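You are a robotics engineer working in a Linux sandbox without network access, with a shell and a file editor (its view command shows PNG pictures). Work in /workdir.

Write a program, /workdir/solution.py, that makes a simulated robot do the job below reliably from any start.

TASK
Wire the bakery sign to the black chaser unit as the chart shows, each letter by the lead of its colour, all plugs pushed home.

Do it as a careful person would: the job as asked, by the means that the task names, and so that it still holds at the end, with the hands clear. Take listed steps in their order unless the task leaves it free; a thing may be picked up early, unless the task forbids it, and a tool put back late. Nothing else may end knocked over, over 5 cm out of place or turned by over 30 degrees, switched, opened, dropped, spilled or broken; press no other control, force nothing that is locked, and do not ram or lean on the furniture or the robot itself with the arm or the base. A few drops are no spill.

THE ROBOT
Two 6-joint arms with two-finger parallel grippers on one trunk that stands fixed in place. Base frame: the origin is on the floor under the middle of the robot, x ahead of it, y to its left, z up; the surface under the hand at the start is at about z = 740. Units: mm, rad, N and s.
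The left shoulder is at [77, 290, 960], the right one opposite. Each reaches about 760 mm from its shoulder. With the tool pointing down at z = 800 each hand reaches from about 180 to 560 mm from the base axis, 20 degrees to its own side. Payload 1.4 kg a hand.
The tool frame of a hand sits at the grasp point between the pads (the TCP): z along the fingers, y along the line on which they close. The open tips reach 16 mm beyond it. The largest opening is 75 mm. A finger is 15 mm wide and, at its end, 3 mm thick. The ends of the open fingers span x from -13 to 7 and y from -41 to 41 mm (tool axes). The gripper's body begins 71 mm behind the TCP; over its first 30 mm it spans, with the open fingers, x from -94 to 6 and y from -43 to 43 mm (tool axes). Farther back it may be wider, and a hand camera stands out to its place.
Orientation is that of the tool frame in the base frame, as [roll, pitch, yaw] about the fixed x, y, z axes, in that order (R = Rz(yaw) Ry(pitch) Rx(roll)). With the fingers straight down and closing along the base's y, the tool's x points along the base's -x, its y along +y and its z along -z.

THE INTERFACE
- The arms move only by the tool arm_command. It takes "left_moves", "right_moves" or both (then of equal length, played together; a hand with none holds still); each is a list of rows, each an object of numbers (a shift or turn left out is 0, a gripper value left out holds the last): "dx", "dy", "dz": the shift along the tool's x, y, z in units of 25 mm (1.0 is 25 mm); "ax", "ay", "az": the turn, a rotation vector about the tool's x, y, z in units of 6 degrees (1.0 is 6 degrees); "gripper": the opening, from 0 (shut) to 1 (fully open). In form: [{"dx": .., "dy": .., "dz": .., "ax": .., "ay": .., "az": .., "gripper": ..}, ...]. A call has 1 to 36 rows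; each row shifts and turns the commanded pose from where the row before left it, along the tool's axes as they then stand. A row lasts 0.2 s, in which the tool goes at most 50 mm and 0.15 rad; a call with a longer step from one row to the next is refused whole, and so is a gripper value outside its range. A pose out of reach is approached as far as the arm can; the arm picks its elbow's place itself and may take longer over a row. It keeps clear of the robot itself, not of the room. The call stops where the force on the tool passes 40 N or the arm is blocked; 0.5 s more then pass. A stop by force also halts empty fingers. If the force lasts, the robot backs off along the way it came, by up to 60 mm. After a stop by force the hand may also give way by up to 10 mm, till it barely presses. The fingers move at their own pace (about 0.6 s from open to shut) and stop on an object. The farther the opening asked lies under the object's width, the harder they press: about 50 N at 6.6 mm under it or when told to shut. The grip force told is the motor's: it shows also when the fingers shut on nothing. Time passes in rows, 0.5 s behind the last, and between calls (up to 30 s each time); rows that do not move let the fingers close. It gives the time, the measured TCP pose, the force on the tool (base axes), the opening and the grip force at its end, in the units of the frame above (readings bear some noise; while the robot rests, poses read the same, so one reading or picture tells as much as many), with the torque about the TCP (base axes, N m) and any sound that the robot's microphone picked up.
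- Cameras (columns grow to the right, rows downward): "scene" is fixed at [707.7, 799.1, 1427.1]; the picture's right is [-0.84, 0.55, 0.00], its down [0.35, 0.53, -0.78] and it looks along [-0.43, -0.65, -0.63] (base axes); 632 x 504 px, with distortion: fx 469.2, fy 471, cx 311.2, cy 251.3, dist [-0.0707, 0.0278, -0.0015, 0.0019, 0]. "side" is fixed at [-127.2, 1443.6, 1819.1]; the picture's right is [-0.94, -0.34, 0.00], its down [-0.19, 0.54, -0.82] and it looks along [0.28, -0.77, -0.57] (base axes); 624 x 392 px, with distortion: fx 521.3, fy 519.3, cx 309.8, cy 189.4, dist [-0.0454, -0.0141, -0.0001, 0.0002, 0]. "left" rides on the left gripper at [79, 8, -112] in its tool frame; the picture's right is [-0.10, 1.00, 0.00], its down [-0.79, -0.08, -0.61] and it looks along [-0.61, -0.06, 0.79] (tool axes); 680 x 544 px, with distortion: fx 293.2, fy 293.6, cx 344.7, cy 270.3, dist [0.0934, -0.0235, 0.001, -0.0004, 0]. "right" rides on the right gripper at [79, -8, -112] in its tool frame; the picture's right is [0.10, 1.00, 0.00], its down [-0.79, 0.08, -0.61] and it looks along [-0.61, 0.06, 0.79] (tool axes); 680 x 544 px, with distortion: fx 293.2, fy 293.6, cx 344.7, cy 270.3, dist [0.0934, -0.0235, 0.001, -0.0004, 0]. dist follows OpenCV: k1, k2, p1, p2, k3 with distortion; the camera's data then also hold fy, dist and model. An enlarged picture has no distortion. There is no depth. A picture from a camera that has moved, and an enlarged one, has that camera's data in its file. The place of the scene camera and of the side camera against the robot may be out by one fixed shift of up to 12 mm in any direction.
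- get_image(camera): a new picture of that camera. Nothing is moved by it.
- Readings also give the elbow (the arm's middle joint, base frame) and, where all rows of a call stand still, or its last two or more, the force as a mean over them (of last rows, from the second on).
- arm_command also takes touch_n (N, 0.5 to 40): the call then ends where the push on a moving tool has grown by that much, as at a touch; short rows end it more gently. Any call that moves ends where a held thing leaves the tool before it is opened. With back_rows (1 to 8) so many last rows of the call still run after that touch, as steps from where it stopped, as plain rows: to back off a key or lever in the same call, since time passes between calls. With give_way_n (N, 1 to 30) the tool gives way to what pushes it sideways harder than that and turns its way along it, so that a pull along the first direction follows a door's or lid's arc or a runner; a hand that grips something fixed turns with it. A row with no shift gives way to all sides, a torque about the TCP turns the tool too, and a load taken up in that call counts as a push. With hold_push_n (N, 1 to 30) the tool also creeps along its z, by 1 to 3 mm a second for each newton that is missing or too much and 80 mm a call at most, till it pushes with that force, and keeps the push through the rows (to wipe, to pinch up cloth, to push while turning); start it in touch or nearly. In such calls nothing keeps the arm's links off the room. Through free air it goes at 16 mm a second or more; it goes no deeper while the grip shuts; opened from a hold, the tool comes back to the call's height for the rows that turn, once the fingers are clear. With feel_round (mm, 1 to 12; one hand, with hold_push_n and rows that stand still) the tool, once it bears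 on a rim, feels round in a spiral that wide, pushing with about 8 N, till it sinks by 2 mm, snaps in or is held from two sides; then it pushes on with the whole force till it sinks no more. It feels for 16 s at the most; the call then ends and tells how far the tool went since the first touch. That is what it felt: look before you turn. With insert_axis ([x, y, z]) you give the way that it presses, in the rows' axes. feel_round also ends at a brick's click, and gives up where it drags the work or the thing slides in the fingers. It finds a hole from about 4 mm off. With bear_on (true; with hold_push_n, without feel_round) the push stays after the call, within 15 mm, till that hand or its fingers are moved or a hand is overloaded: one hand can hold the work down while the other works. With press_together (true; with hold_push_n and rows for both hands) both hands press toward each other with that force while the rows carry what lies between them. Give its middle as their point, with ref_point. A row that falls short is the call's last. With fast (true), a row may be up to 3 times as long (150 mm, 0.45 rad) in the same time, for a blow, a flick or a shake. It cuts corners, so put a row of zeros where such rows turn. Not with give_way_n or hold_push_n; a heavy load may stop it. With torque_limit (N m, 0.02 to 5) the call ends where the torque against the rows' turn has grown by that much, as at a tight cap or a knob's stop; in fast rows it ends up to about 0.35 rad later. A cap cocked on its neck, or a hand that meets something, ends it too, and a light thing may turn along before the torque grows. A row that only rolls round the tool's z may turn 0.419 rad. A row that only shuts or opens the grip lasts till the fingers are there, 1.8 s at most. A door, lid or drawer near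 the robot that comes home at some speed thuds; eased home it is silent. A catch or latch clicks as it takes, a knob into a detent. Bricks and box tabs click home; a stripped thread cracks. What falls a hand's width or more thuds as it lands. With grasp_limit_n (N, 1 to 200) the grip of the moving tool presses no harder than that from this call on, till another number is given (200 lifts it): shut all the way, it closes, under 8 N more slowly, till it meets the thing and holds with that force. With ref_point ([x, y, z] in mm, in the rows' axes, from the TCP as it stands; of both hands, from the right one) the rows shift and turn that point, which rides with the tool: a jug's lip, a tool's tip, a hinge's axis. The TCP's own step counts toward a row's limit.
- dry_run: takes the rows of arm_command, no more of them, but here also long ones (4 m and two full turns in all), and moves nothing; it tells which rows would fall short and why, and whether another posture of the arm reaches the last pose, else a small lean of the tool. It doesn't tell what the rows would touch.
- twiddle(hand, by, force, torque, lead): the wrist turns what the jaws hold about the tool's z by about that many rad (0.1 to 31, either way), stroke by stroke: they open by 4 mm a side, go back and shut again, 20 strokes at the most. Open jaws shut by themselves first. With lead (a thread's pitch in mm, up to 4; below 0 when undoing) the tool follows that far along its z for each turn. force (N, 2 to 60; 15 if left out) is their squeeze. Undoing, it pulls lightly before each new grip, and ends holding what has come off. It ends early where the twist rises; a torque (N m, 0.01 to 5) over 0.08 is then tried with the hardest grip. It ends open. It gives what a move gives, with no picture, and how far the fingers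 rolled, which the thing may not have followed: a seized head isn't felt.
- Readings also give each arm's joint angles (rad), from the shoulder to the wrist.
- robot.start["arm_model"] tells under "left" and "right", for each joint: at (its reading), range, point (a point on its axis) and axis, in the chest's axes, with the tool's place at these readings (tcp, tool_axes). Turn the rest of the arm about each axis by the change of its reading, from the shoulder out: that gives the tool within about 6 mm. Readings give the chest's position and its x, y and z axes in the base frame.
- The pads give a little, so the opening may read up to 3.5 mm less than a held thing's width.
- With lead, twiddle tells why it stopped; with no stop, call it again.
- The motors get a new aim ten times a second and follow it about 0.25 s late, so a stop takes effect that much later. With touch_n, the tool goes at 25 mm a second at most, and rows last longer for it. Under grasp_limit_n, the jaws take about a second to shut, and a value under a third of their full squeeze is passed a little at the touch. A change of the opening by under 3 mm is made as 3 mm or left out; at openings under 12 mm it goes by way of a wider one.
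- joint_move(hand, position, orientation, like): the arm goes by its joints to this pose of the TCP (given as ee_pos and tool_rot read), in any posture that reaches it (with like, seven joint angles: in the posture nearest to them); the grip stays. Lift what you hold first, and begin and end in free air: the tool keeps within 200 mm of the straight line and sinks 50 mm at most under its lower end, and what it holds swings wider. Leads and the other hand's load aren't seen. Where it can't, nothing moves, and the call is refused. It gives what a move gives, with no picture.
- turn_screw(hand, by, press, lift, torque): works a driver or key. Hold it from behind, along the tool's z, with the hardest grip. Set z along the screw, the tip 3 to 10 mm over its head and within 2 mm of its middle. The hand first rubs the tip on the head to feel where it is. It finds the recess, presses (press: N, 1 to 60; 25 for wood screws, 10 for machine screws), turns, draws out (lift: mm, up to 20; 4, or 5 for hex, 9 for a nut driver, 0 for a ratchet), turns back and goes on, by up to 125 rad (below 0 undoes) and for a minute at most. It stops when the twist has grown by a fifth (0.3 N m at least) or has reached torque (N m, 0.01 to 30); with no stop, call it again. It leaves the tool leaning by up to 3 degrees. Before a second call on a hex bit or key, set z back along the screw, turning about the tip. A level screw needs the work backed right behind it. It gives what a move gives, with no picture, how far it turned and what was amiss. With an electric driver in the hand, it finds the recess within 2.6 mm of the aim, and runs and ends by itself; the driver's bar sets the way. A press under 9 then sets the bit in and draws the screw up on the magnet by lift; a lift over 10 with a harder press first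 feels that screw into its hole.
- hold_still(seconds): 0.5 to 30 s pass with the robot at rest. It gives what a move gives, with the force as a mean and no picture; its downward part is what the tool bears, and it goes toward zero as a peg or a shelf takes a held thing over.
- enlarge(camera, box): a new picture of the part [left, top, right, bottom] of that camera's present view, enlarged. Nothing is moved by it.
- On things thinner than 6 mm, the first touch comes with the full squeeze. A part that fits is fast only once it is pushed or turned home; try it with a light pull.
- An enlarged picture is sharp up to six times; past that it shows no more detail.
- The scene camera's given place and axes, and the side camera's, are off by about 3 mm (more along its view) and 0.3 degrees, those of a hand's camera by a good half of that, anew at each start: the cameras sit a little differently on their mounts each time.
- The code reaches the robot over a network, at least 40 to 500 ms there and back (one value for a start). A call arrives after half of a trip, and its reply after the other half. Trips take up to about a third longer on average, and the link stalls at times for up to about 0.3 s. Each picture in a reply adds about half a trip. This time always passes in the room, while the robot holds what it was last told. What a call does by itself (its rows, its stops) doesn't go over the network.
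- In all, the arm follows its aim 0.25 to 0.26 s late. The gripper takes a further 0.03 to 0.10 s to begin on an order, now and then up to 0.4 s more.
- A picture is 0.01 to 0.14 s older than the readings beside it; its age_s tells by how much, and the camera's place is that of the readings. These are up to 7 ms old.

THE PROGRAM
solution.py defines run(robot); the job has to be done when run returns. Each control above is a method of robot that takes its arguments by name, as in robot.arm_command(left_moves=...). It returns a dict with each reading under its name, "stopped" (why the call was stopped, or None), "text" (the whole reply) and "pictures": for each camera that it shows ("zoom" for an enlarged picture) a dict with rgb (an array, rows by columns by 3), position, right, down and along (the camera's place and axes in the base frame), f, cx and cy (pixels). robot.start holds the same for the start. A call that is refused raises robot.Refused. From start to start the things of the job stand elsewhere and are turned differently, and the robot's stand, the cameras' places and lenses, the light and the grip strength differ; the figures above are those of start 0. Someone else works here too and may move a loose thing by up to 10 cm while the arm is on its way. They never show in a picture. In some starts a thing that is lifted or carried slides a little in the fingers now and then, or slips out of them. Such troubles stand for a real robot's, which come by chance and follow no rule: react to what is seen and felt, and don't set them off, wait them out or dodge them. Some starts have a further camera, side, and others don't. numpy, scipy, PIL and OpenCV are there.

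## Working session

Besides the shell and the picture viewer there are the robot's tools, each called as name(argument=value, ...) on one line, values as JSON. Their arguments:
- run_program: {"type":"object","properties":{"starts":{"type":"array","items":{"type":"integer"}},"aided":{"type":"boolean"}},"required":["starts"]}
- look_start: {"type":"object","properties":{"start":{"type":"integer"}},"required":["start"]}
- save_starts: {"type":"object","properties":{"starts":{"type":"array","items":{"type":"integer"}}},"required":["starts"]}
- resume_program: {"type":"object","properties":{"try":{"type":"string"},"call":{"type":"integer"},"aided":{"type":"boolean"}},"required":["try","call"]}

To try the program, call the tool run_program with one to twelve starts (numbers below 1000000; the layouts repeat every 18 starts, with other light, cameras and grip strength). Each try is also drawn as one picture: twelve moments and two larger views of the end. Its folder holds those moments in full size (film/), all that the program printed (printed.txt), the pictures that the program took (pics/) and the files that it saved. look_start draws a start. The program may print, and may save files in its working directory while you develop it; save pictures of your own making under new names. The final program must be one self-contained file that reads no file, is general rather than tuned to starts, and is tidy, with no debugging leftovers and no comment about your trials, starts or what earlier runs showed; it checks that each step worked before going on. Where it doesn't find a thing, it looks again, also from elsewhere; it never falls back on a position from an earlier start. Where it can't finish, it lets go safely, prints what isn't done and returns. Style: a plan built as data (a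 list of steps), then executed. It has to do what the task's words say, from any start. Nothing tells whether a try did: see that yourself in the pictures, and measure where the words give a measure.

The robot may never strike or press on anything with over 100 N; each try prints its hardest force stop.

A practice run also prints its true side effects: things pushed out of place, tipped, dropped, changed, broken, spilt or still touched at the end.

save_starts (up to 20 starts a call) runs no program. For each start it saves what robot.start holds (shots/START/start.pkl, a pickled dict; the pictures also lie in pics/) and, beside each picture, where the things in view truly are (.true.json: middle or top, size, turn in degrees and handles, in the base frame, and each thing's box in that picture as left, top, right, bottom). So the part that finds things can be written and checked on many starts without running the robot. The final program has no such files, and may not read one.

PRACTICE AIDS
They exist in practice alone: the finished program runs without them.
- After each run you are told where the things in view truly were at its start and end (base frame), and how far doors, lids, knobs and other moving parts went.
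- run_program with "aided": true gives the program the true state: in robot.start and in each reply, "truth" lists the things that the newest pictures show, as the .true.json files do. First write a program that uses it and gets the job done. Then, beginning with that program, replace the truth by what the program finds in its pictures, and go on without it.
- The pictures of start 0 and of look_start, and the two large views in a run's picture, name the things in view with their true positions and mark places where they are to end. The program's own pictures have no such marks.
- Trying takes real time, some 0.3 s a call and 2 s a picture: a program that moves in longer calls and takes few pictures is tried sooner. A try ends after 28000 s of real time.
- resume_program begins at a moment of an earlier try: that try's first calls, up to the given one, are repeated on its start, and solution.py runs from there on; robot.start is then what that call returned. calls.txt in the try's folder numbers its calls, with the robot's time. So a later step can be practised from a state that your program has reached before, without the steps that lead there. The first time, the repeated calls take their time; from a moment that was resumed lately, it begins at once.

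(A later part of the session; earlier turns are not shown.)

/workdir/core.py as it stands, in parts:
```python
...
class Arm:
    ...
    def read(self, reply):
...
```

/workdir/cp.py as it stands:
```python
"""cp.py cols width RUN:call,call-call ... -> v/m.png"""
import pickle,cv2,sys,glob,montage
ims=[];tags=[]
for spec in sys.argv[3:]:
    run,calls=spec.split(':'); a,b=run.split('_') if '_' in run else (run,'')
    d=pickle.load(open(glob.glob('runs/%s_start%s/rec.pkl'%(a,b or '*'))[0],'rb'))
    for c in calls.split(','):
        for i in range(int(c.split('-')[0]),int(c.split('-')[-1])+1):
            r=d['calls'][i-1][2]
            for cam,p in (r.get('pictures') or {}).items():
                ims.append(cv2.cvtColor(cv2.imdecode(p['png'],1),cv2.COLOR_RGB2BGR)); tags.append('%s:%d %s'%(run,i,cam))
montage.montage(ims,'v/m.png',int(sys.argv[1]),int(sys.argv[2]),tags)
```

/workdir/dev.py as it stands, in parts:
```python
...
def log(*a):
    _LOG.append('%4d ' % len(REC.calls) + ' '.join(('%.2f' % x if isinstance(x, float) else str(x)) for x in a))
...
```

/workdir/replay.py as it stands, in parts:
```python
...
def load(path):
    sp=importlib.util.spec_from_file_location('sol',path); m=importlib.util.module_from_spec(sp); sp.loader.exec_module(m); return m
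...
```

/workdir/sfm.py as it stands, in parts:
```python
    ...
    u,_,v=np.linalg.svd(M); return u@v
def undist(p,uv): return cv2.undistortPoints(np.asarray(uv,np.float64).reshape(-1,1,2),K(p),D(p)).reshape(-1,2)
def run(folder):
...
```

run_program(starts=[14,9,3,4,11,15], aided=true)

```text
start 14: the program ran to its end; ended at 921 s after 524 calls; force stops 0; side effects: none; picture: runs/034_start14/film.png
truly, at the start (base frame, mm): green jumper lead middle [519.0, -202.0, 743.0]; green barrel plug middle [366.0, -190.0, 746.0], turned -94.0 degrees; green barrel plug middle [672.0, -212.0, 746.0], turned -94.0 degrees; red jumper lead middle [456.0, 520.0, 743.0]; red barrel plug middle [303.0, 525.0, 746.0], turned -92.0 degrees; red barrel plug middle [609.0, 517.0, 746.0], turned -92.0 degrees; yellow jumper lead middle [396.0, -256.0, 743.0]; yellow barrel plug middle [243.0, -264.0, 746.0], turned -87.0 degrees; yellow barrel plug middle [549.0, -246.0, 746.0], turned -87.0 degrees; blue jumper lead middle [399.0, 423.0, 743.0]; blue barrel plug middle [246.0, 423.0, 746.0], turned -90.0 degrees; blue barrel plug middle [552.0, 424.0, 746.0], turned -90.0 degrees; white jumper lead middle [536.0, 471.0, 743.0]; white barrel plug middle [385.0, 497.0, 746.0], turned -100.0 degrees; white barrel plug middle [687.0, 446.0, 746.0], turned -100.0 degrees; orange jumper lead middle [461.0, -138.0, 743.0]
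truly, at the end (base frame, mm): green jumper lead middle [393.0, 269.0, 784.0]; green barrel plug middle [331.0, 241.0, 788.0], turned -146.0 degrees; green barrel plug middle [493.0, 345.0, 770.0], turned 90.0 degrees; red jumper lead middle [393.0, 203.0, 788.0]; red barrel plug middle [331.0, 200.0, 788.0], turned -139.0 degrees; red barrel plug middle [493.0, 263.0, 770.0], turned 41.0 degrees; yellow jumper lead middle [383.0, 201.0, 786.0]; yellow barrel plug middle [332.0, 160.0, 788.0], turned -30.0 degrees; yellow barrel plug middle [493.0, 181.0, 770.0], turned -166.0 degrees; blue jumper lead middle [390.0, 129.0, 776.0]; blue barrel plug middle [331.0, 120.0, 788.0], turned -122.0 degrees; blue barrel plug middle [493.0, 99.0, 770.0], turned -90.0 degrees; white jumper lead middle [391.0, 65.0, 775.0]; white barrel plug middle [331.0, 80.0, 788.0], turned -127.0 degrees; white barrel plug middle [493.0, 18.0, 770.0], turned -92.0 degrees; orange jumper lead middle [392.0, 9.0, 786.0]
All twelve plugs are home.
 yC:.13 yS:.16 bC:.13 bS:.16 wC:.13 wS:..13 rC:.13 rS:.19 gC:s.17 gS:...13 oC:.17 oS:.16

start 9: the program ran to its end; ended at 1114 s after 600 calls; force stops 0; side effects: none; picture: runs/034_start9/film.png
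truly, at the start (base frame, mm): green jumper lead middle [547.0, -306.0, 748.0]; green barrel plug middle [405.0, -251.0, 746.0], turned 157.0 degrees; green barrel plug middle [697.0, -337.0, 746.0], turned -149.0 degrees; red jumper lead middle [489.0, 331.0, 743.0]; red barrel plug middle [343.0, 376.0, 747.0], turned -109.0 degrees; red barrel plug middle [638.0, 297.0, 746.0], turned -102.0 degrees; yellow jumper lead middle [444.0, -306.0, 743.0]; yellow barrel plug middle [299.0, -257.0, 746.0], turned -106.0 degrees; yellow barrel plug middle [591.0, -348.0, 746.0], turned -101.0 degrees; blue jumper lead middle [398.0, 275.0, 743.0]; blue barrel plug middle [245.0, 280.0, 746.0], turned -92.0 degrees; blue barrel plug middle [552.0, 272.0, 746.0], turned -92.0 degrees; white jumper lead middle [405.0, 357.0, 743.0]; white barrel plug middle [252.0, 361.0, 746.0], turned -93.0 degrees; white barrel plug middle [559.0, 357.0, 746.0], turned -91.0 degrees; orange jumper lead middle [426.0, -305.0, 744.0]
truly, at the end (base frame, mm): green jumper lead middle [388.0, 136.0, 778.0]; green barrel plug middle [332.0, 89.0, 788.0], turned -125.0 degrees; green barrel plug middle [493.0, 195.0, 770.0], turned -90.0 degrees; red jumper lead middle [386.0, 58.0, 780.0]; red barrel plug middle [332.0, 50.0, 788.0], turned -149.0 degrees; red barrel plug middle [493.0, 113.0, 770.0], turned -8.0 degrees; yellow jumper lead middle [415.0, 8.0, 790.0]; yellow barrel plug middle [332.0, 10.0, 788.0], turned -43.0 degrees; yellow barrel plug middle [493.0, 31.0, 770.0], turned 78.0 degrees; blue jumper lead middle [393.0, -70.0, 779.0]; blue barrel plug middle [333.0, -30.0, 788.0], turned -157.0 degrees; blue barrel plug middle [493.0, -51.0, 770.0], turned -89.0 degrees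; white jumper lead middle [389.0, -108.0, 776.0]; white barrel plug middle [331.0, -69.0, 788.0], turned -145.0 degrees; white barrel plug middle [493.0, -133.0, 770.0], turned -90.0 degrees; orange jumper lead middle [393.0, -147.0, 779.0]
plug the yellow lead into letter K: the right arm has no way to the socket
plug the white lead into letter R: the plug is not where it was
All twelve plugs are home.
 bC:..21 bS:..13 yC:.17 yS:sssT.16 wC:.17 wS:T.19 rC:.17 rS:.19 gC:.17 gS:.19 oC:.13 oS:.13

start 3: the program ran to its end; ended at 1091 s after 614 calls; force stops 0; side effects: none; picture: runs/034_start3/film.png
truly, at the start (base frame, mm): green jumper lead middle [557.0, -270.0, 745.0]; green barrel plug middle [412.0, -218.0, 746.0], turned -110.0 degrees; green barrel plug middle [705.0, -297.0, 746.0], turned -89.0 degrees; red jumper lead middle [558.0, 347.0, 743.0]; red barrel plug middle [413.0, 304.0, 746.0], turned -74.0 degrees; red barrel plug middle [708.0, 367.0, 746.0], turned -93.0 degrees; yellow jumper lead middle [445.0, -348.0, 743.0]; yellow barrel plug middle [292.0, -339.0, 746.0], turned -93.0 degrees; yellow barrel plug middle [598.0, -357.0, 746.0], turned -93.0 degrees; blue jumper lead middle [489.0, 320.0, 745.0]; blue barrel plug middle [337.0, 333.0, 746.0], turned -98.0 degrees; blue barrel plug middle [640.0, 332.0, 746.0], turned -77.0 degrees; white jumper lead middle [447.0, 427.0, 743.0]; white barrel plug middle [298.0, 463.0, 746.0], turned -104.0 degrees; white barrel plug middle [596.0, 391.0, 746.0], turned -104.0 degrees; orange jumper lead middle [574.0, -235.0, 743.0]
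truly, at the end (base frame, mm): green jumper lead middle [431.0, 201.0, 774.0]; green barrel plug middle [382.0, 140.0, 788.0], turned -36.0 degrees; green barrel plug middle [543.0, 245.0, 769.0], turned 2.0 degrees; red jumper lead middle [442.0, 107.0, 779.0]; red barrel plug middle [382.0, 99.0, 788.0], turned -124.0 degrees; red barrel plug middle [543.0, 163.0, 770.0], turned -25.0 degrees; yellow jumper lead middle [438.0, 71.0, 775.0]; yellow barrel plug middle [382.0, 60.0, 788.0], turned -42.0 degrees; yellow barrel plug middle [543.0, 81.0, 770.0], turned -88.0 degrees; blue jumper lead middle [441.0, 22.0, 776.0]; blue barrel plug middle [382.0, 20.0, 788.0], turned -131.0 degrees; blue barrel plug middle [543.0, -1.0, 769.0], turned -90.0 degrees; white jumper lead middle [440.0, -40.0, 775.0]; white barrel plug middle [381.0, -20.0, 788.0], turned -135.0 degrees; white barrel plug middle [543.0, -83.0, 770.0], turned -90.0 degrees; orange jumper lead middle [443.0, -98.0, 778.0]
All twelve plugs are home.
 yC:.17 yS:ss.13 bC:.13 bS:.13 wC:..17 wS:.16 rC:.13 rS:s.13 gC:.21 gS:ss.16 oC:.13 oS:ss.19

start 4: the program ran to its end; ended at 448 s after 212 calls; force stops 0; side effects: bakery white a is still touched; bakery white is still touched; picture: runs/034_start4/film.png
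truly, at the start (base frame, mm): green jumper lead middle [456.0, -256.0, 743.0]; green barrel plug middle [305.0, -241.0, 746.0], turned -89.0 degrees; green barrel plug middle [597.0, -309.0, 753.0], turned -121.0 degrees; red jumper lead middle [551.0, 431.0, 743.0]; red barrel plug middle [400.0, 404.0, 746.0], turned -80.0 degrees; red barrel plug middle [701.0, 461.0, 746.0], turned -79.0 degrees; yellow jumper lead middle [476.0, -326.0, 743.0]; yellow barrel plug middle [323.0, -326.0, 746.0], turned -90.0 degrees; yellow barrel plug middle [629.0, -324.0, 746.0], turned -90.0 degrees; blue jumper lead middle [552.0, 335.0, 743.0]; blue barrel plug middle [407.0, 287.0, 746.0], turned -71.0 degrees; blue barrel plug middle [697.0, 385.0, 746.0], turned -71.0 degrees; white jumper lead middle [452.0, 396.0, 743.0]; white barrel plug middle [299.0, 396.0, 746.0], turned -93.0 degrees; white barrel plug middle [605.0, 404.0, 746.0], turned -89.0 degrees; orange jumper lead middle [553.0, -220.0, 743.0]
truly, at the end (base frame, mm): green jumper lead middle [457.0, -256.0, 743.0]; green barrel plug middle [305.0, -241.0, 746.0], turned -89.0 degrees; green barrel plug middle [602.0, -302.0, 746.0], turned -114.0 degrees; red jumper lead middle [550.0, 431.0, 743.0]; red barrel plug middle [399.0, 403.0, 747.0], turned -81.0 degrees; red barrel plug middle [701.0, 461.0, 746.0], turned -79.0 degrees; yellow jumper lead middle [433.0, 152.0, 791.0]; yellow barrel plug middle [382.0, 110.0, 788.0], turned -37.0 degrees; yellow barrel plug middle [543.0, 131.0, 769.0], turned -178.0 degrees; blue jumper lead middle [442.0, 83.0, 790.0]; blue barrel plug middle [381.0, 70.0, 788.0], turned -125.0 degrees; blue barrel plug middle [543.0, 49.0, 770.0], turned 169.0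 degrees; white jumper lead middle [486.0, 289.0, 791.0]; white barrel plug middle [452.0, 204.0, 789.0], turned -90.0 degrees; white barrel plug middle [424.0, 413.0, 755.0], turned 34.0 degrees; orange jumper lead middle [556.0, -204.0, 743.0]
 yC:.13 yS:..13 bC:.21 bS:..19 wC:
 * match_pin(view, pose, shifts, 0.6)) / 1.3
            ~~~~~~~~~~^^^^^^^^^^^^^^^^^^^^^^^^^^^^^^^^^^^^^^^
  File "solution.py", line 694, in match_plug
    lengthwise = np.abs(normals[:, 0]) > 0.5 * np.abs(normals[:, 0]).max()
                                               ~~~~~~~~~~~~~~~~~~~~~~~~~^^
    return umr_maximum(a, axis, None, out, keepdims, initial, where)
ValueError: zero-size array to reduction operation maximum which has no identity

start 11: the program ran to its end; ended at 1172 s after 632 calls; force stops 0; side effects: none; picture: runs/034_start11/film.png
truly, at the start (base frame, mm): green jumper lead middle [360.0, -296.0, 743.0]; green barrel plug middle [208.0, -288.0, 746.0], turned -89.0 degrees; green barrel plug middle [511.0, -321.0, 746.0], turned -103.0 degrees; red jumper lead middle [449.0, 412.0, 743.0]; red barrel plug middle [296.0, 399.0, 746.0], turned -85.0 degrees; red barrel plug middle [602.0, 426.0, 746.0], turned -85.0 degrees; yellow jumper lead middle [462.0, -286.0, 745.0]; yellow barrel plug middle [322.0, -346.0, 747.0], turned -64.0 degrees; yellow barrel plug middle [610.0, -251.0, 746.0], turned -86.0 degrees; blue jumper lead middle [392.0, 280.0, 743.0]; blue barrel plug middle [245.0, 235.0, 746.0], turned -73.0 degrees; blue barrel plug middle [538.0, 326.0, 746.0], turned -73.0 degrees; white jumper lead middle [343.0, 377.0, 743.0]; white barrel plug middle [190.0, 382.0, 746.0], turned -92.0 degrees; white barrel plug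 middle [497.0, 372.0, 746.0], turned -92.0 degrees; orange jumper lead middle [348.0, -245.0, 743.0]
truly, at the end (base frame, mm): green jumper lead middle [329.0, 203.0, 782.0]; green barrel plug middle [443.0, 245.0, 770.0], turned -161.0 degrees; green barrel plug middle [282.0, 140.0, 788.0], turned -100.0 degrees; red jumper lead middle [339.0, 105.0, 786.0]; red barrel plug middle [282.0, 101.0, 788.0], turned -162.0 degrees; red barrel plug middle [443.0, 163.0, 770.0], turned 0.0 degrees; yellow jumper lead middle [335.0, 101.0, 780.0]; yellow barrel plug middle [282.0, 60.0, 788.0], turned -14.0 degrees; yellow barrel plug middle [443.0, 81.0, 770.0], turned -91.0 degrees; blue jumper lead middle [324.0, -23.0, 788.0]; blue barrel plug middle [282.0, 20.0, 788.0], turned -158.0 degrees; blue barrel plug middle [442.0, -1.0, 770.0], turned -89.0 degrees; white jumper lead middle [343.0, -59.0, 775.0]; white barrel plug middle [282.0, -20.0, 788.0], turned -145.0 degrees; white barrel plug middle [443.0, -83.0, 769.0], turned -89.0 degrees; orange jumper lead middle [352.0, -87.0, 785.0]
plug the green lead into output 1: the plug does not turn in the fingers
plug the orange lead into output 6: the plug does not turn in the fingers
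All twelve plugs are home.
 yC:.13 yS:.13 bC:.13 bS:..16 wC:.17 wS:......19 rC:.17 rS:.19 gC:T.17 gS:ss.19 oC:T.13 oS:.9!.19

start 15: the program ran to its end; ended at 919 s after 502 calls; force stops 0; side effects: none; picture: runs/034_start15/film.png
truly, at the start (base frame, mm): green jumper lead middle [408.0, -392.0, 743.0]; green barrel plug middle [255.0, -385.0, 746.0], turned -92.0 degrees; green barrel plug middle [561.0, -397.0, 746.0], turned -92.0 degrees; red jumper lead middle [486.0, 283.0, 743.0]; red barrel plug middle [336.0, 310.0, 746.0], turned -100.0 degrees; red barrel plug middle [639.0, 272.0, 746.0], turned -89.0 degrees; yellow jumper lead middle [417.0, -438.0, 743.0]; yellow barrel plug middle [265.0, -422.0, 746.0], turned -96.0 degrees; yellow barrel plug middle [570.0, -453.0, 746.0], turned -96.0 degrees; blue jumper lead middle [496.0, 216.0, 743.0]; blue barrel plug middle [343.0, 228.0, 746.0], turned -95.0 degrees; blue barrel plug middle [649.0, 204.0, 746.0], turned -95.0 degrees; white jumper lead middle [387.0, 337.0, 743.0]; white barrel plug middle [241.0, 383.0, 746.0], turned -108.0 degrees; white barrel plug middle [534.0, 296.0, 746.0], turned -104.0 degrees; orange jumper lead middle [506.0, -325.0, 743.0]
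truly, at the end (base frame, mm): green jumper lead middle [377.0, 103.0, 778.0]; green barrel plug middle [331.0, 39.0, 788.0], turned -39.0 degrees; green barrel plug middle [493.0, 145.0, 770.0], turned -90.0 degrees; red jumper lead middle [394.0, 3.0, 783.0]; red barrel plug middle [333.0, -1.0, 788.0], turned -138.0 degrees; red barrel plug middle [493.0, 63.0, 770.0], turned -13.0 degrees; yellow jumper lead middle [390.0, -7.0, 778.0]; yellow barrel plug middle [332.0, -41.0, 788.0], turned -32.0 degrees; yellow barrel plug middle [493.0, -19.0, 770.0], turned -90.0 degrees; blue jumper lead middle [391.0, -72.0, 775.0]; blue barrel plug middle [333.0, -80.0, 788.0], turned -144.0 degrees; blue barrel plug middle [493.0, -101.0, 769.0], turned -90.0 degrees; white jumper lead middle [390.0, -139.0, 775.0]; white barrel plug middle [331.0, -119.0, 788.0], turned -146.0 degrees; white barrel plug middle [493.0, -183.0, 770.0], turned -91.0 degrees; orange jumper lead middle [393.0, -195.0, 781.0]
All twelve plugs are home.
 bC:.25 bS:.16 yC:.17 yS:.13 wC:.21 wS:.19 rC:.17 rS:..13 gC:.17 gS:.13 oC:.13 oS:.19
```

```bash
cd /workdir; for s in 14 9 3 11 15; do grep standing runs/034_start$s/log.txt | awk '{printf "%s%s:%s/%s(m%s%s) ", substr($4,1,1), substr($3,1,1), $8, $10, $7, ($5!=0?" a"$5:"")}'; echo; done; echo; grep -E "landing|survey|shift|take |TROUBLE" runs/034_start3/log.txt | sed -E "s/ \[array.*//; s/-29.6//g; s/Take//; s/np.float64//g" | cut -c1-125 | grep -B2 -A1 shift | grep -v "^--"; echo;  grep -A40 "letter K" runs/034_start9/log.txt | grep -E "landing|survey|shift|take |TROUBLE|in hand" | sed -E "s/ \[array.*//; s/-29.6//g; s/Take//" | cut -c1-135 | head -14
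```

```text
gc:0.93/3.0(m6) gc:0.93/2.0(m6 a-60) rc:0.98/-1.5(m6) yc:1.00/0.5(m6) bc:1.00/-0.0(m6) wc:0.82/1.0(m6) oc:1.00/0.5(m6) gs:1.00/-1.0(m0) rs:0.89/-2.5(m0) ys:0.98/1.0(m0) bs:0.99/-1.5(m0) ws:0.74/-0.5(m0) os:0.96/0.5(m0) 
ys:0.00/12.0(m9) ys:0.00/12.0(m9 a-60) ys:0.00/12.0(m7 a60) gc:1.00/-0.0(m6) rc:0.98/-1.0(m6) yc:1.00/0.5(m6) bc:0.97/0.5(m6) wc:0.85/1.0(m6) oc:1.00/0.5(m6) gs:1.00/-1.0(m0) rs:1.00/-1.5(m0) ys:1.00/-1.0(m0) bs:0.98/-0.5(m0) ws:0.56/0.5(m0) os:1.00/-1.0(m0) 
gc:1.00/0.5(m6) rc:0.95/-0.5(m6) yc:1.00/0.5(m6) bc:0.99/-0.0(m6) wc:0.84/1.5(m6) oc:1.00/-0.0(m6) gs:1.00/-1.0(m0) rs:0.95/-0.0(m0) ys:0.95/-1.0(m0) bs:1.00/-1.0(m0) ws:0.50/0.5(m0) ws:0.66/-1.5(m0 a-60) os:1.00/-0.5(m0) 
gc:1.00/0.5(m6) rc:0.95/2.5(m6) yc:1.00/0.5(m6) bc:1.00/-1.0(m6) wc:0.82/0.5(m6) oc:1.00/-0.0(m6) gs:1.00/-2.0(m0) rs:1.00/-2.5(m0) ys:1.00/-0.5(m0) bs:1.00/-0.0(m0) ws:0.85/-0.0(m0) os:0.98/-0.5(m0) 
gc:1.00/-0.0(m6) rc:1.00/1.0(m6) yc:1.00/0.5(m6) bc:1.00/1.0(m6) wc:0.79/-1.5(m6) oc:1.00/0.5(m6) gs:1.00/-1.0(m0) rs:0.98/-2.0(m0) ys:1.00/-0.0(m0) bs:0.99/-0.5(m0) ws:0.77/0.5(m0) os:1.00/-1.0(m0) 

  67 landing [ 95.  184.5 ] 48
  89 survey left yellow [('0.85', 'rig [162.5 173.6 ] h 73'), ('0.46', 'rig [126.9 102.7 ] h -131'), ('0.46', 'rig [ 56.8  -1
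  90 shift left (way=1, tilt=15, roll=-15, back=23, opening=18) to rig [106.1 146.4 ] h 70 (0, -18, 18)
 103 survey left yellow [('0.77', 'rig [160.3 188.4 ] h 64')]
 104 shift left (way=-1, tilt=-15, roll=0, back=23, opening=18) to rig [107.5 206.2 ] h 62 (0, -18, 18)
 118 survey left yellow [('0.87', 'rig [118.6 216.  ] h 73')]
 315 landing [ 65.  238.5 ] 25
 335 survey left red [('1.00', 'rig [ 66.5 212.9 ] h 109')]
 335 shift left (way=-1, tilt=15, roll=0, back=5, opening=26) to rig [ 33.  247.1 ] h 80 (0, -18, 18)
 350 survey left red [('1.00', 'rig [ 27.7 247.  ] h 109')]
 398 landing [-65.  278.5 ] 48
 421 survey left green [('0.95', 'rig [-58.4 273.3 ] h 154')]
 421 shift left (way=-1, tilt=15, roll=0, back=5, opening=26) to rig [-107.5  286.2  ] h 84 (0, -18, 18)
 436 survey left green [('0.96', 'rig [-111.4  289.6  ] h 136')]
 436 shift left (way=-1, tilt=0, roll=0, back=5, opening=26) to rig [-37.3 311.7 ] h 100 (0, -18, 18)
 451 survey left green [('0.98', 'rig [-41.6 316.1 ] h 112')]
 499 landing [  65.  -278.5  ] 25
 520 survey right orange [('0.88', 'rig [  67.2 -229.   ] h -101'), ('0.53', 'rig [ 69.1 -39.3 ] h -41'), ('0.48', 'rig [ 79.
 521 shift right (way=-1, tilt=15, roll=0, back=5, opening=26) to rig [  28.7 -262.5  ] h -80 (0, -18, 18)
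 536 survey right orange [('0.92', 'rig [  22.1 -269.2  ] h -116')] []
 536 shift right (way=-1, tilt=15, roll=0, back=5, opening=26) to rig [  65.  -278.5  ] h -86 (0, -18, 18)
 550 survey right orange [('0.87', 'rig [  62.6 -280.3  ] h -98'), ('0.47', 'rig [ 63.9 -55.8 ] h -41'), ('0.46', 'rig [  63.

 173 survey left yellow [('0.86', 'rig [107.1 199.5 ] h 115'), ('0.49', 'rig [ 53.7   6.3 ] h 49')]
 174 shift left (way=-1, tilt=15, roll=0, back=5, opening=26) to rig [ 72.5 145.6 ] h 117 (0, -18, 18)
 189 survey left yellow [('0.83', 'rig [ 92.7 195.3 ] h 121'), ('0.50', 'rig [ 56.6  -0.3 ] h 34'), ('0.45', 'rig [114.5 130.2 ] h -98'
 190 shift left (way=-1, tilt=15, roll=0, back=5, opening=26) to rig [ 37.3 231.7 ] h 80 (0, -18, 18)
 205 survey left yellow [('0.74', 'rig [ 29.6 233.7 ] h 112'), ('0.48', 'rig [ 52.5 147.2 ] h 109'), ('0.47', 'rig [ 52.9 -18.9 ] h 70'
 206 shift left (way=-1, tilt=15, roll=0, back=5, opening=26) to rig [-37.3 231.7 ] h 108 (0, -18, 18)
 220 survey left yellow [('0.74', 'rig [-38.9 234.3 ] h 127'), ('0.51', 'rig [ -5.2 188.3 ] h -59'), ('0.49', 'rig [ 65.7 -15.5 ] h 85'
 221 take right (way=1, tilt=26, roll=-8, back=4.6, opening=30)
 232 in hand 0.56 c [-5.9  0.7 17.2] g -63.7 tip [-26.5   0.7  27.4] guess c [-5.7  0.  19.7] g -63.7
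 244 in hand 0.69 c [ 1.  -0.7 13.2] g -65.1 tip [-19.9  -0.7  22.9] guess c [-5.9  0.7 17.2] g -63.7
 244 TROUBLE the right arm has no way to the socket
 260 survey left yellow [('0.94', 'rig [115.4  86.9 ] h 31'), ('0.70', 'rig [108.5  55.5 ] h -2')]
 260 take left (way=1, tilt=22, roll=0, back=4.6, opening=30)
 270 in hand 0.72 c [-3.   1.  15.2] g -68.2 tip [-24.4   1.1  23.8] guess c [-5.9  0.  15.5] g -67.8
```

```bash
cd /workdir; grep -B7 "TROUBLE" runs/034_start11/log.txt | cut -c1-150 | grep -v survey;  grep -A24 "letter Y" runs/034_start11/log.txt | cut -c1-140 | sed -n 3,20p
```

```text
 341 take right Take(way=-1, tilt=-20, roll=0, back=10.5, opening=30)
 343 close look 1.00 q 0.95 rig [ -73.5 -327.8  -29.6] h -179 moved [ 0.2 -0.1  0. ]
 347 shut 12.60 off [ 0.2 -0.1  0.1]
 353 in hand 0.82 c [ 5.6  0.1 13.8] g 70.2 tip [27.2 -0.  21.6] guess c [ 4.1  0.  15.5] g 70.1
 358 pivoted [  48.8 -110.7    2.6] 12.90
 361 in hand 0.92 c [-8.1  0.3 24. ] g 57.4 tip [11.3 -0.3 36.4] guess c [-1.1  0.1 19.9] g 24.0
 361 TROUBLE the plug does not turn in the fingers
--
 467 take right Take(way=-1, tilt=-20, roll=0, back=10.5, opening=30)
 469 close look 1.00 q 0.99 rig [ -80.9 -279.8  -29.2] h -165 moved [-0.   0.3  0.4]
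 473 shut 12.60 off [0.7 0.8 0.2]
 479 in hand 0.82 c [ 4.7  0.7 15.8] g 69.9 tip [26.3  0.6 23.7] guess c [ 4.7  0.  15.4] g 69.8
 484 pivoted [  48.5 -110.7    1.4] 12.90
 487 in hand 0.92 c [-9.1  0.3 26.4] g 54.6 tip [ 9.6 -0.4 39.7] guess c [-3.1  0.7 20.7] g 24.0
 487 TROUBLE the plug does not turn in the fingers
 535 take left Take(way=1, tilt=22, roll=0, back=4.6, opening=30)
 538 close look 1.00 q 0.70 rig [  51.3 -181.1  -29.3] h -120 moved [-1.2 -2.6  0.3]
 543 shut 12.60 off [-1.3 -1.3  1.4]
 546 in hand 0.54 c [-3.8  1.1 13. ] g -67.9 tip [-25.1   1.1  21.6] guess c [-5.3  0.  16. ] g -68.0
 548 insert left sign spin -12
 554 face: last 5.9 light 6.1 pressed 8.5 [8.6 0.3] [8.5 8.7 2.4] [-4.4 -2.4  0.8]
 557 peck [ 0. -1.] landed [ 3.1 -1.6] gain 2.5 [11.   3.1  0.2]
 558    shove 13: depth 4.3 [10.4  3.  -0.8] 12.00
 559    shove 10: depth 4.5 [10.5  2.5 -0.4] 12.00
 560    shove 9: depth 4.7 [10.7  2.8 -1. ] 12.00
 561    shove 9: depth 5.1 [11.2  3.1 -1.1] 12.00
 562    shove 10: depth 5.7 [11.8  2.8 -1. ] 12.00
 563    shove 9: depth 6.4 [12.5  2.8 -0.4] 12.00
 570 in hand 0.71 c [-6.6 -0.3 17.4] g -72.6 tip [-28.6  -0.2  24.3] guess c [-5.3  0.  16. ] g -68.0
 572 insert left sign spin -24
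 578 face: last -16.9 light -23.6 pressed 5.5 [1.4 5.6] [ 5.5 -7.1 23.1] [  9.  -10.1  -2.4]
 582 in hand 0.91 c [-7.5 -0.2 19.2] g -72.1 tip [-29.4  -0.2  26.2] guess c [-6.6 -0.3 17.4] g -72.6
 584 insert left sign spin -24
```

```bash
cd /workdir; python3 - <<'EOF'
import pickle, numpy as np, glob, re
np.set_printoptions(precision=2,suppress=True,linewidth=200)
d=pickle.load(open('runs/034_start11/rec.pkl','rb'))
for i in list(range(557,560))+list(range(573,580)):
    r=d['calls'][i-1][2]
    if 'left_ee_pos' in r: print(i,np.array(r['left_joint angles']),r['left_ee_pos'],r['left_tool_rot'],[l[:90] for l in r['text'].split('\n') if 'joints allow' in l or 'reach' in l])
for f in sorted(glob.glob('runs/03[234]_*/log.txt')):
    if f in ('runs/033_start14/log.txt','runs/033_start9/log.txt'): continue
    t=open(f).read(); out=[]
    for g in re.finditer(r"landing \[\s*(\S+)\s+(\S+)\s+\S+\s*\] (\d+)\n(?:.*\n)*?.*survey \w+ (\w+) \[(?:\('\S+', 'rig \[\s*(\S+)\s+(\S+)\s+\S+\s*\] h (\S+)')?",t):
        if g[5]: out.append('%s t%s %d,%d>%d,%d h%s'%(g[4][0],g[3],float(g[1]),float(g[2]),float(g[5]),float(g[6]),g[7]))
    print(f[5:-8].replace('_start','_'),'|'.join(out))
EOF
python3 cp.py 4 300 034_11:353,361,479,487
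```

```text
557 [0.87 1.24 0.   0.69 0.8  1.73 0.93] [435.9, -159.5, 782.5] [-2.887, 0.365, -3.002] ["left joints allow a turn about the tool's z of: [0.349, -1.047]"]
558 [0.87 1.27 0.   0.62 0.85 1.72 0.92] [435.4, -159.5, 782.2] [-2.901, 0.351, -3.023] ["left joints allow a turn about the tool's z of: [0.175, -1.047]"]
559 [0.87 1.26 0.   0.63 0.84 1.71 0.92] [435.6, -160.0, 782.8] [-2.892, 0.347, -3.012] ["left joints allow a turn about the tool's z of: [0.175, -1.047]"]
573 [0.83 1.03 0.   1.19 0.34 1.56 0.97] [428.7, -159.7, 782.8] [-2.64, 0.307, -2.929] ["left joints allow a turn about the tool's z of: [3.142, -1.047]"]
574 [0.86 1.03 0.   1.13 0.57 1.43 0.95] [376.7, -159.6, 786.9] [-2.721, 0.131, -3.054] ["left joints allow a turn about the tool's z of: [3.142, -1.047]"]
575 [0.85 0.99 0.   1.18 0.52 1.44 0.94] [382.9, -155.6, 793.1] [-2.701, 0.159, -3.044] ["left joints allow a turn about the tool's z of: [3.142, -1.047]"]
576 [0.82 1.03 0.   1.11 0.52 1.46 0.94] [408.6, -153.9, 790.8] [-2.688, 0.192, -3.005] ["left joints allow a turn about the tool's z of: [2.967, -1.047]"]
577 [0.84 1.   0.   1.18 0.48 1.49 0.96] [401.6, -154.5, 790.9] [-2.691, 0.208, -2.988] ["left joints allow a turn about the tool's z of: [3.142, -1.047]"]
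578 [0.83 0.97 0.   1.2  0.38 1.57 0.97] [429.2, -156.9, 805.4] [-2.637, 0.316, -2.917] ["left joints allow a turn about the tool's z of: [3.142, -1.047]"]
579 [0.83 0.99 0.   1.09 0.61 1.44 0.95] [398.2, -153.6, 814.6] [-2.702, 0.162, -3.018] ["left joints allow a turn about the tool's z of: [3.142, -1.047]"]
032_0 y t48 95,184>104,222 h74|b t25 95,-184>95,-242 h-73|w t25 106,-186>101,-250 h-67|r t25 95,224>101,176 h89|g t48 82,242>101,310 h71|o t25 65,-278>66,-215 h-94
032_14 
032_2 y t35 -122,165>-168,109 h150|b t35 95,-184>109,-211 h-81|w t35 106,-186>156,-236 h-58|r t25 95,224>88,211 h101|g t25 -164,5>-160,70 h-157|o t25 65,-278>66,-234 h-97
032_7 b t48 95,-184>124,-211 h-71|y t25 95,184>154,202 h40|w t48 106,-186>160,-209 h-59|r t25 95,224>107,190 h91|g t48 95,264>122,298 h70|o t25 95,-264>83,-226 h-92
033_12 y t48 95,184>129,213 h71|b t35 95,-184>124,-213 h-73|w t35 106,-186>150,-242 h-58|r t25 95,224>112,192 h92|g t48 -65,278>-47,292 h143|o t25 95,-264>84,-232 h-94
033_2 y t25 107,-166>103,-104 h-87|b t35 95,-184>120,-218 h-75|w t35 106,-186>142,-249 h-64|r t25 95,224>106,176 h92|g t25 65,278>72,207 h89|o t25 65,-278>60,-233 h-100
033_3 y t48 95,184>145,200 h64|b t48 95,-184>89,-218 h-89|w t48 106,-186>133,-245 h-65|r t25 95,224>86,197 h100
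033_6 y t48 95,184>146,212 h54|b t25 95,-184>105,-232 h-63|w t25 106,-186>131,-250 h-57|r t25 95,224>89,195 h87|g t48 -56,255>-20,182 h-144|o t25 65,-278>40,-181 h-93
034_11 y t35 95,184>150,207 h50|b t25 95,-184>152,-195 h-37|w t25 106,-186>116,-240 h-64|r t25 95,224>104,174 h89|g t48 33,287>16,268 h170|o t25 65,-278>52,-178 h-118
034_14 y t25 107,-166>92,-102 h-96|b t25 95,-184>124,-200 h-81|w t25 106,-186>144,-240 h-66|r t25 65,238>82,198 h99|g t25 95,264>100,197 h78|o t25 65,-278>49,-189 h-93
034_15 b t48 95,-184>120,-206 h-73|y t35 95,184>91,236 h83|w t48 106,-186>139,-234 h-61|r t25 95,224>99,190 h92|g t48 95,264>125,296 h68|o t25 65,-278>62,-220 h-100
034_3 y t48 95,184>162,173 h73|b t48 95,-184>130,-211 h-71|w t48 106,-186>158,-231 h-56|r t25 65,238>66,212 h109|g t48 -65,278>-58,273 h154|o t25 65,-278>67,-229 h-101
034_4 y t25 107,-166>122,-97 h-81|b t35 95,-184>75,-156 h-105
034_9 b t35 95,-184>157,-197 h-47|y t35 95,184>107,199 h115|w t48 106,-186>159,-226 h-53|r t25 95,224>101,194 h85|g t48 95,264>81,307 h94|o t25 95,-264>82,-219 h-92
```

View /workdir/v/m.png

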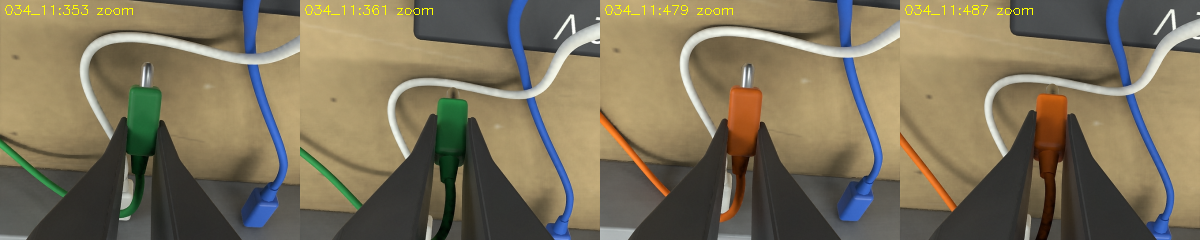

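```bash
cd /workdir; ls; wc -l src/*.py; cat build.sh; cat sub.py
```

```text
__pycache__
a1.py
a10.py
a11.py
a12.py
a13.py
a14.py
a15.py
a16.py
a17.py
a18.py
a19.py
a2.py
a20.py
a21.py
a22.py
a23.py
a24.py
a25.py
a26.py
a27.py
a28.py
a29.py
a3.py
a30.py
a4.py
a5.py
a6.py
a7.py
a8.py
a9.py
ba1.py
ba2.pkl
ba2.py
build.sh
core.py
cp.py
dev.py
e1.py
e10.py
e11.py
e12.py
e13.py
e14.py
e15.py
e2.py
e3.py
e4.py
e5.py
e6.py
e7.py
e8.py
e9.py
em.py
ew.py
gauge.py
head7.py
head9.py
kin0.py
lib0.py
m2.py
m3.py
measure.py
montage.py
pics
pics.py
replay.py
runs
sfm.py
shots
solution.py
src
src_v1
src_v2
src_v3
start0
sub.py
t1.py
truth.py
v
vis0.py
  142 src/10_base.py
  118 src/20_marks.py
  328 src/30_arm.py
  258 src/40_plug.py
   59 src/45_chart.py
   82 src/50_room.py
  111 src/55_pin.py
  228 src/60_job.py
  377 src/70_wire.py
  136 src/80_run.py
 1839 total
#!/bin/bash
# build.sh [experiment.py]; without an argument: the final program (lines marked #dev are left out)
cd /workdir
cat src/*.py > core.py
if [ -n "$1" ]; then cat core.py dev.py "$1" > solution.py; else grep -v '#dev$' core.py > solution.py; fi
python3 -m py_compile solution.py
def sub(path, old, new, count=1):
    s=open(path).read(); assert old in s, (path, old); open(path,'w').write(s.replace(old,new,count))
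def block(path, start, end, new):
    s=open(path).read(); a=s.index(start); b=s.index(end,a+1) if end else len(s); open(path,'w').write(s[:a]+new+s[b:])
```

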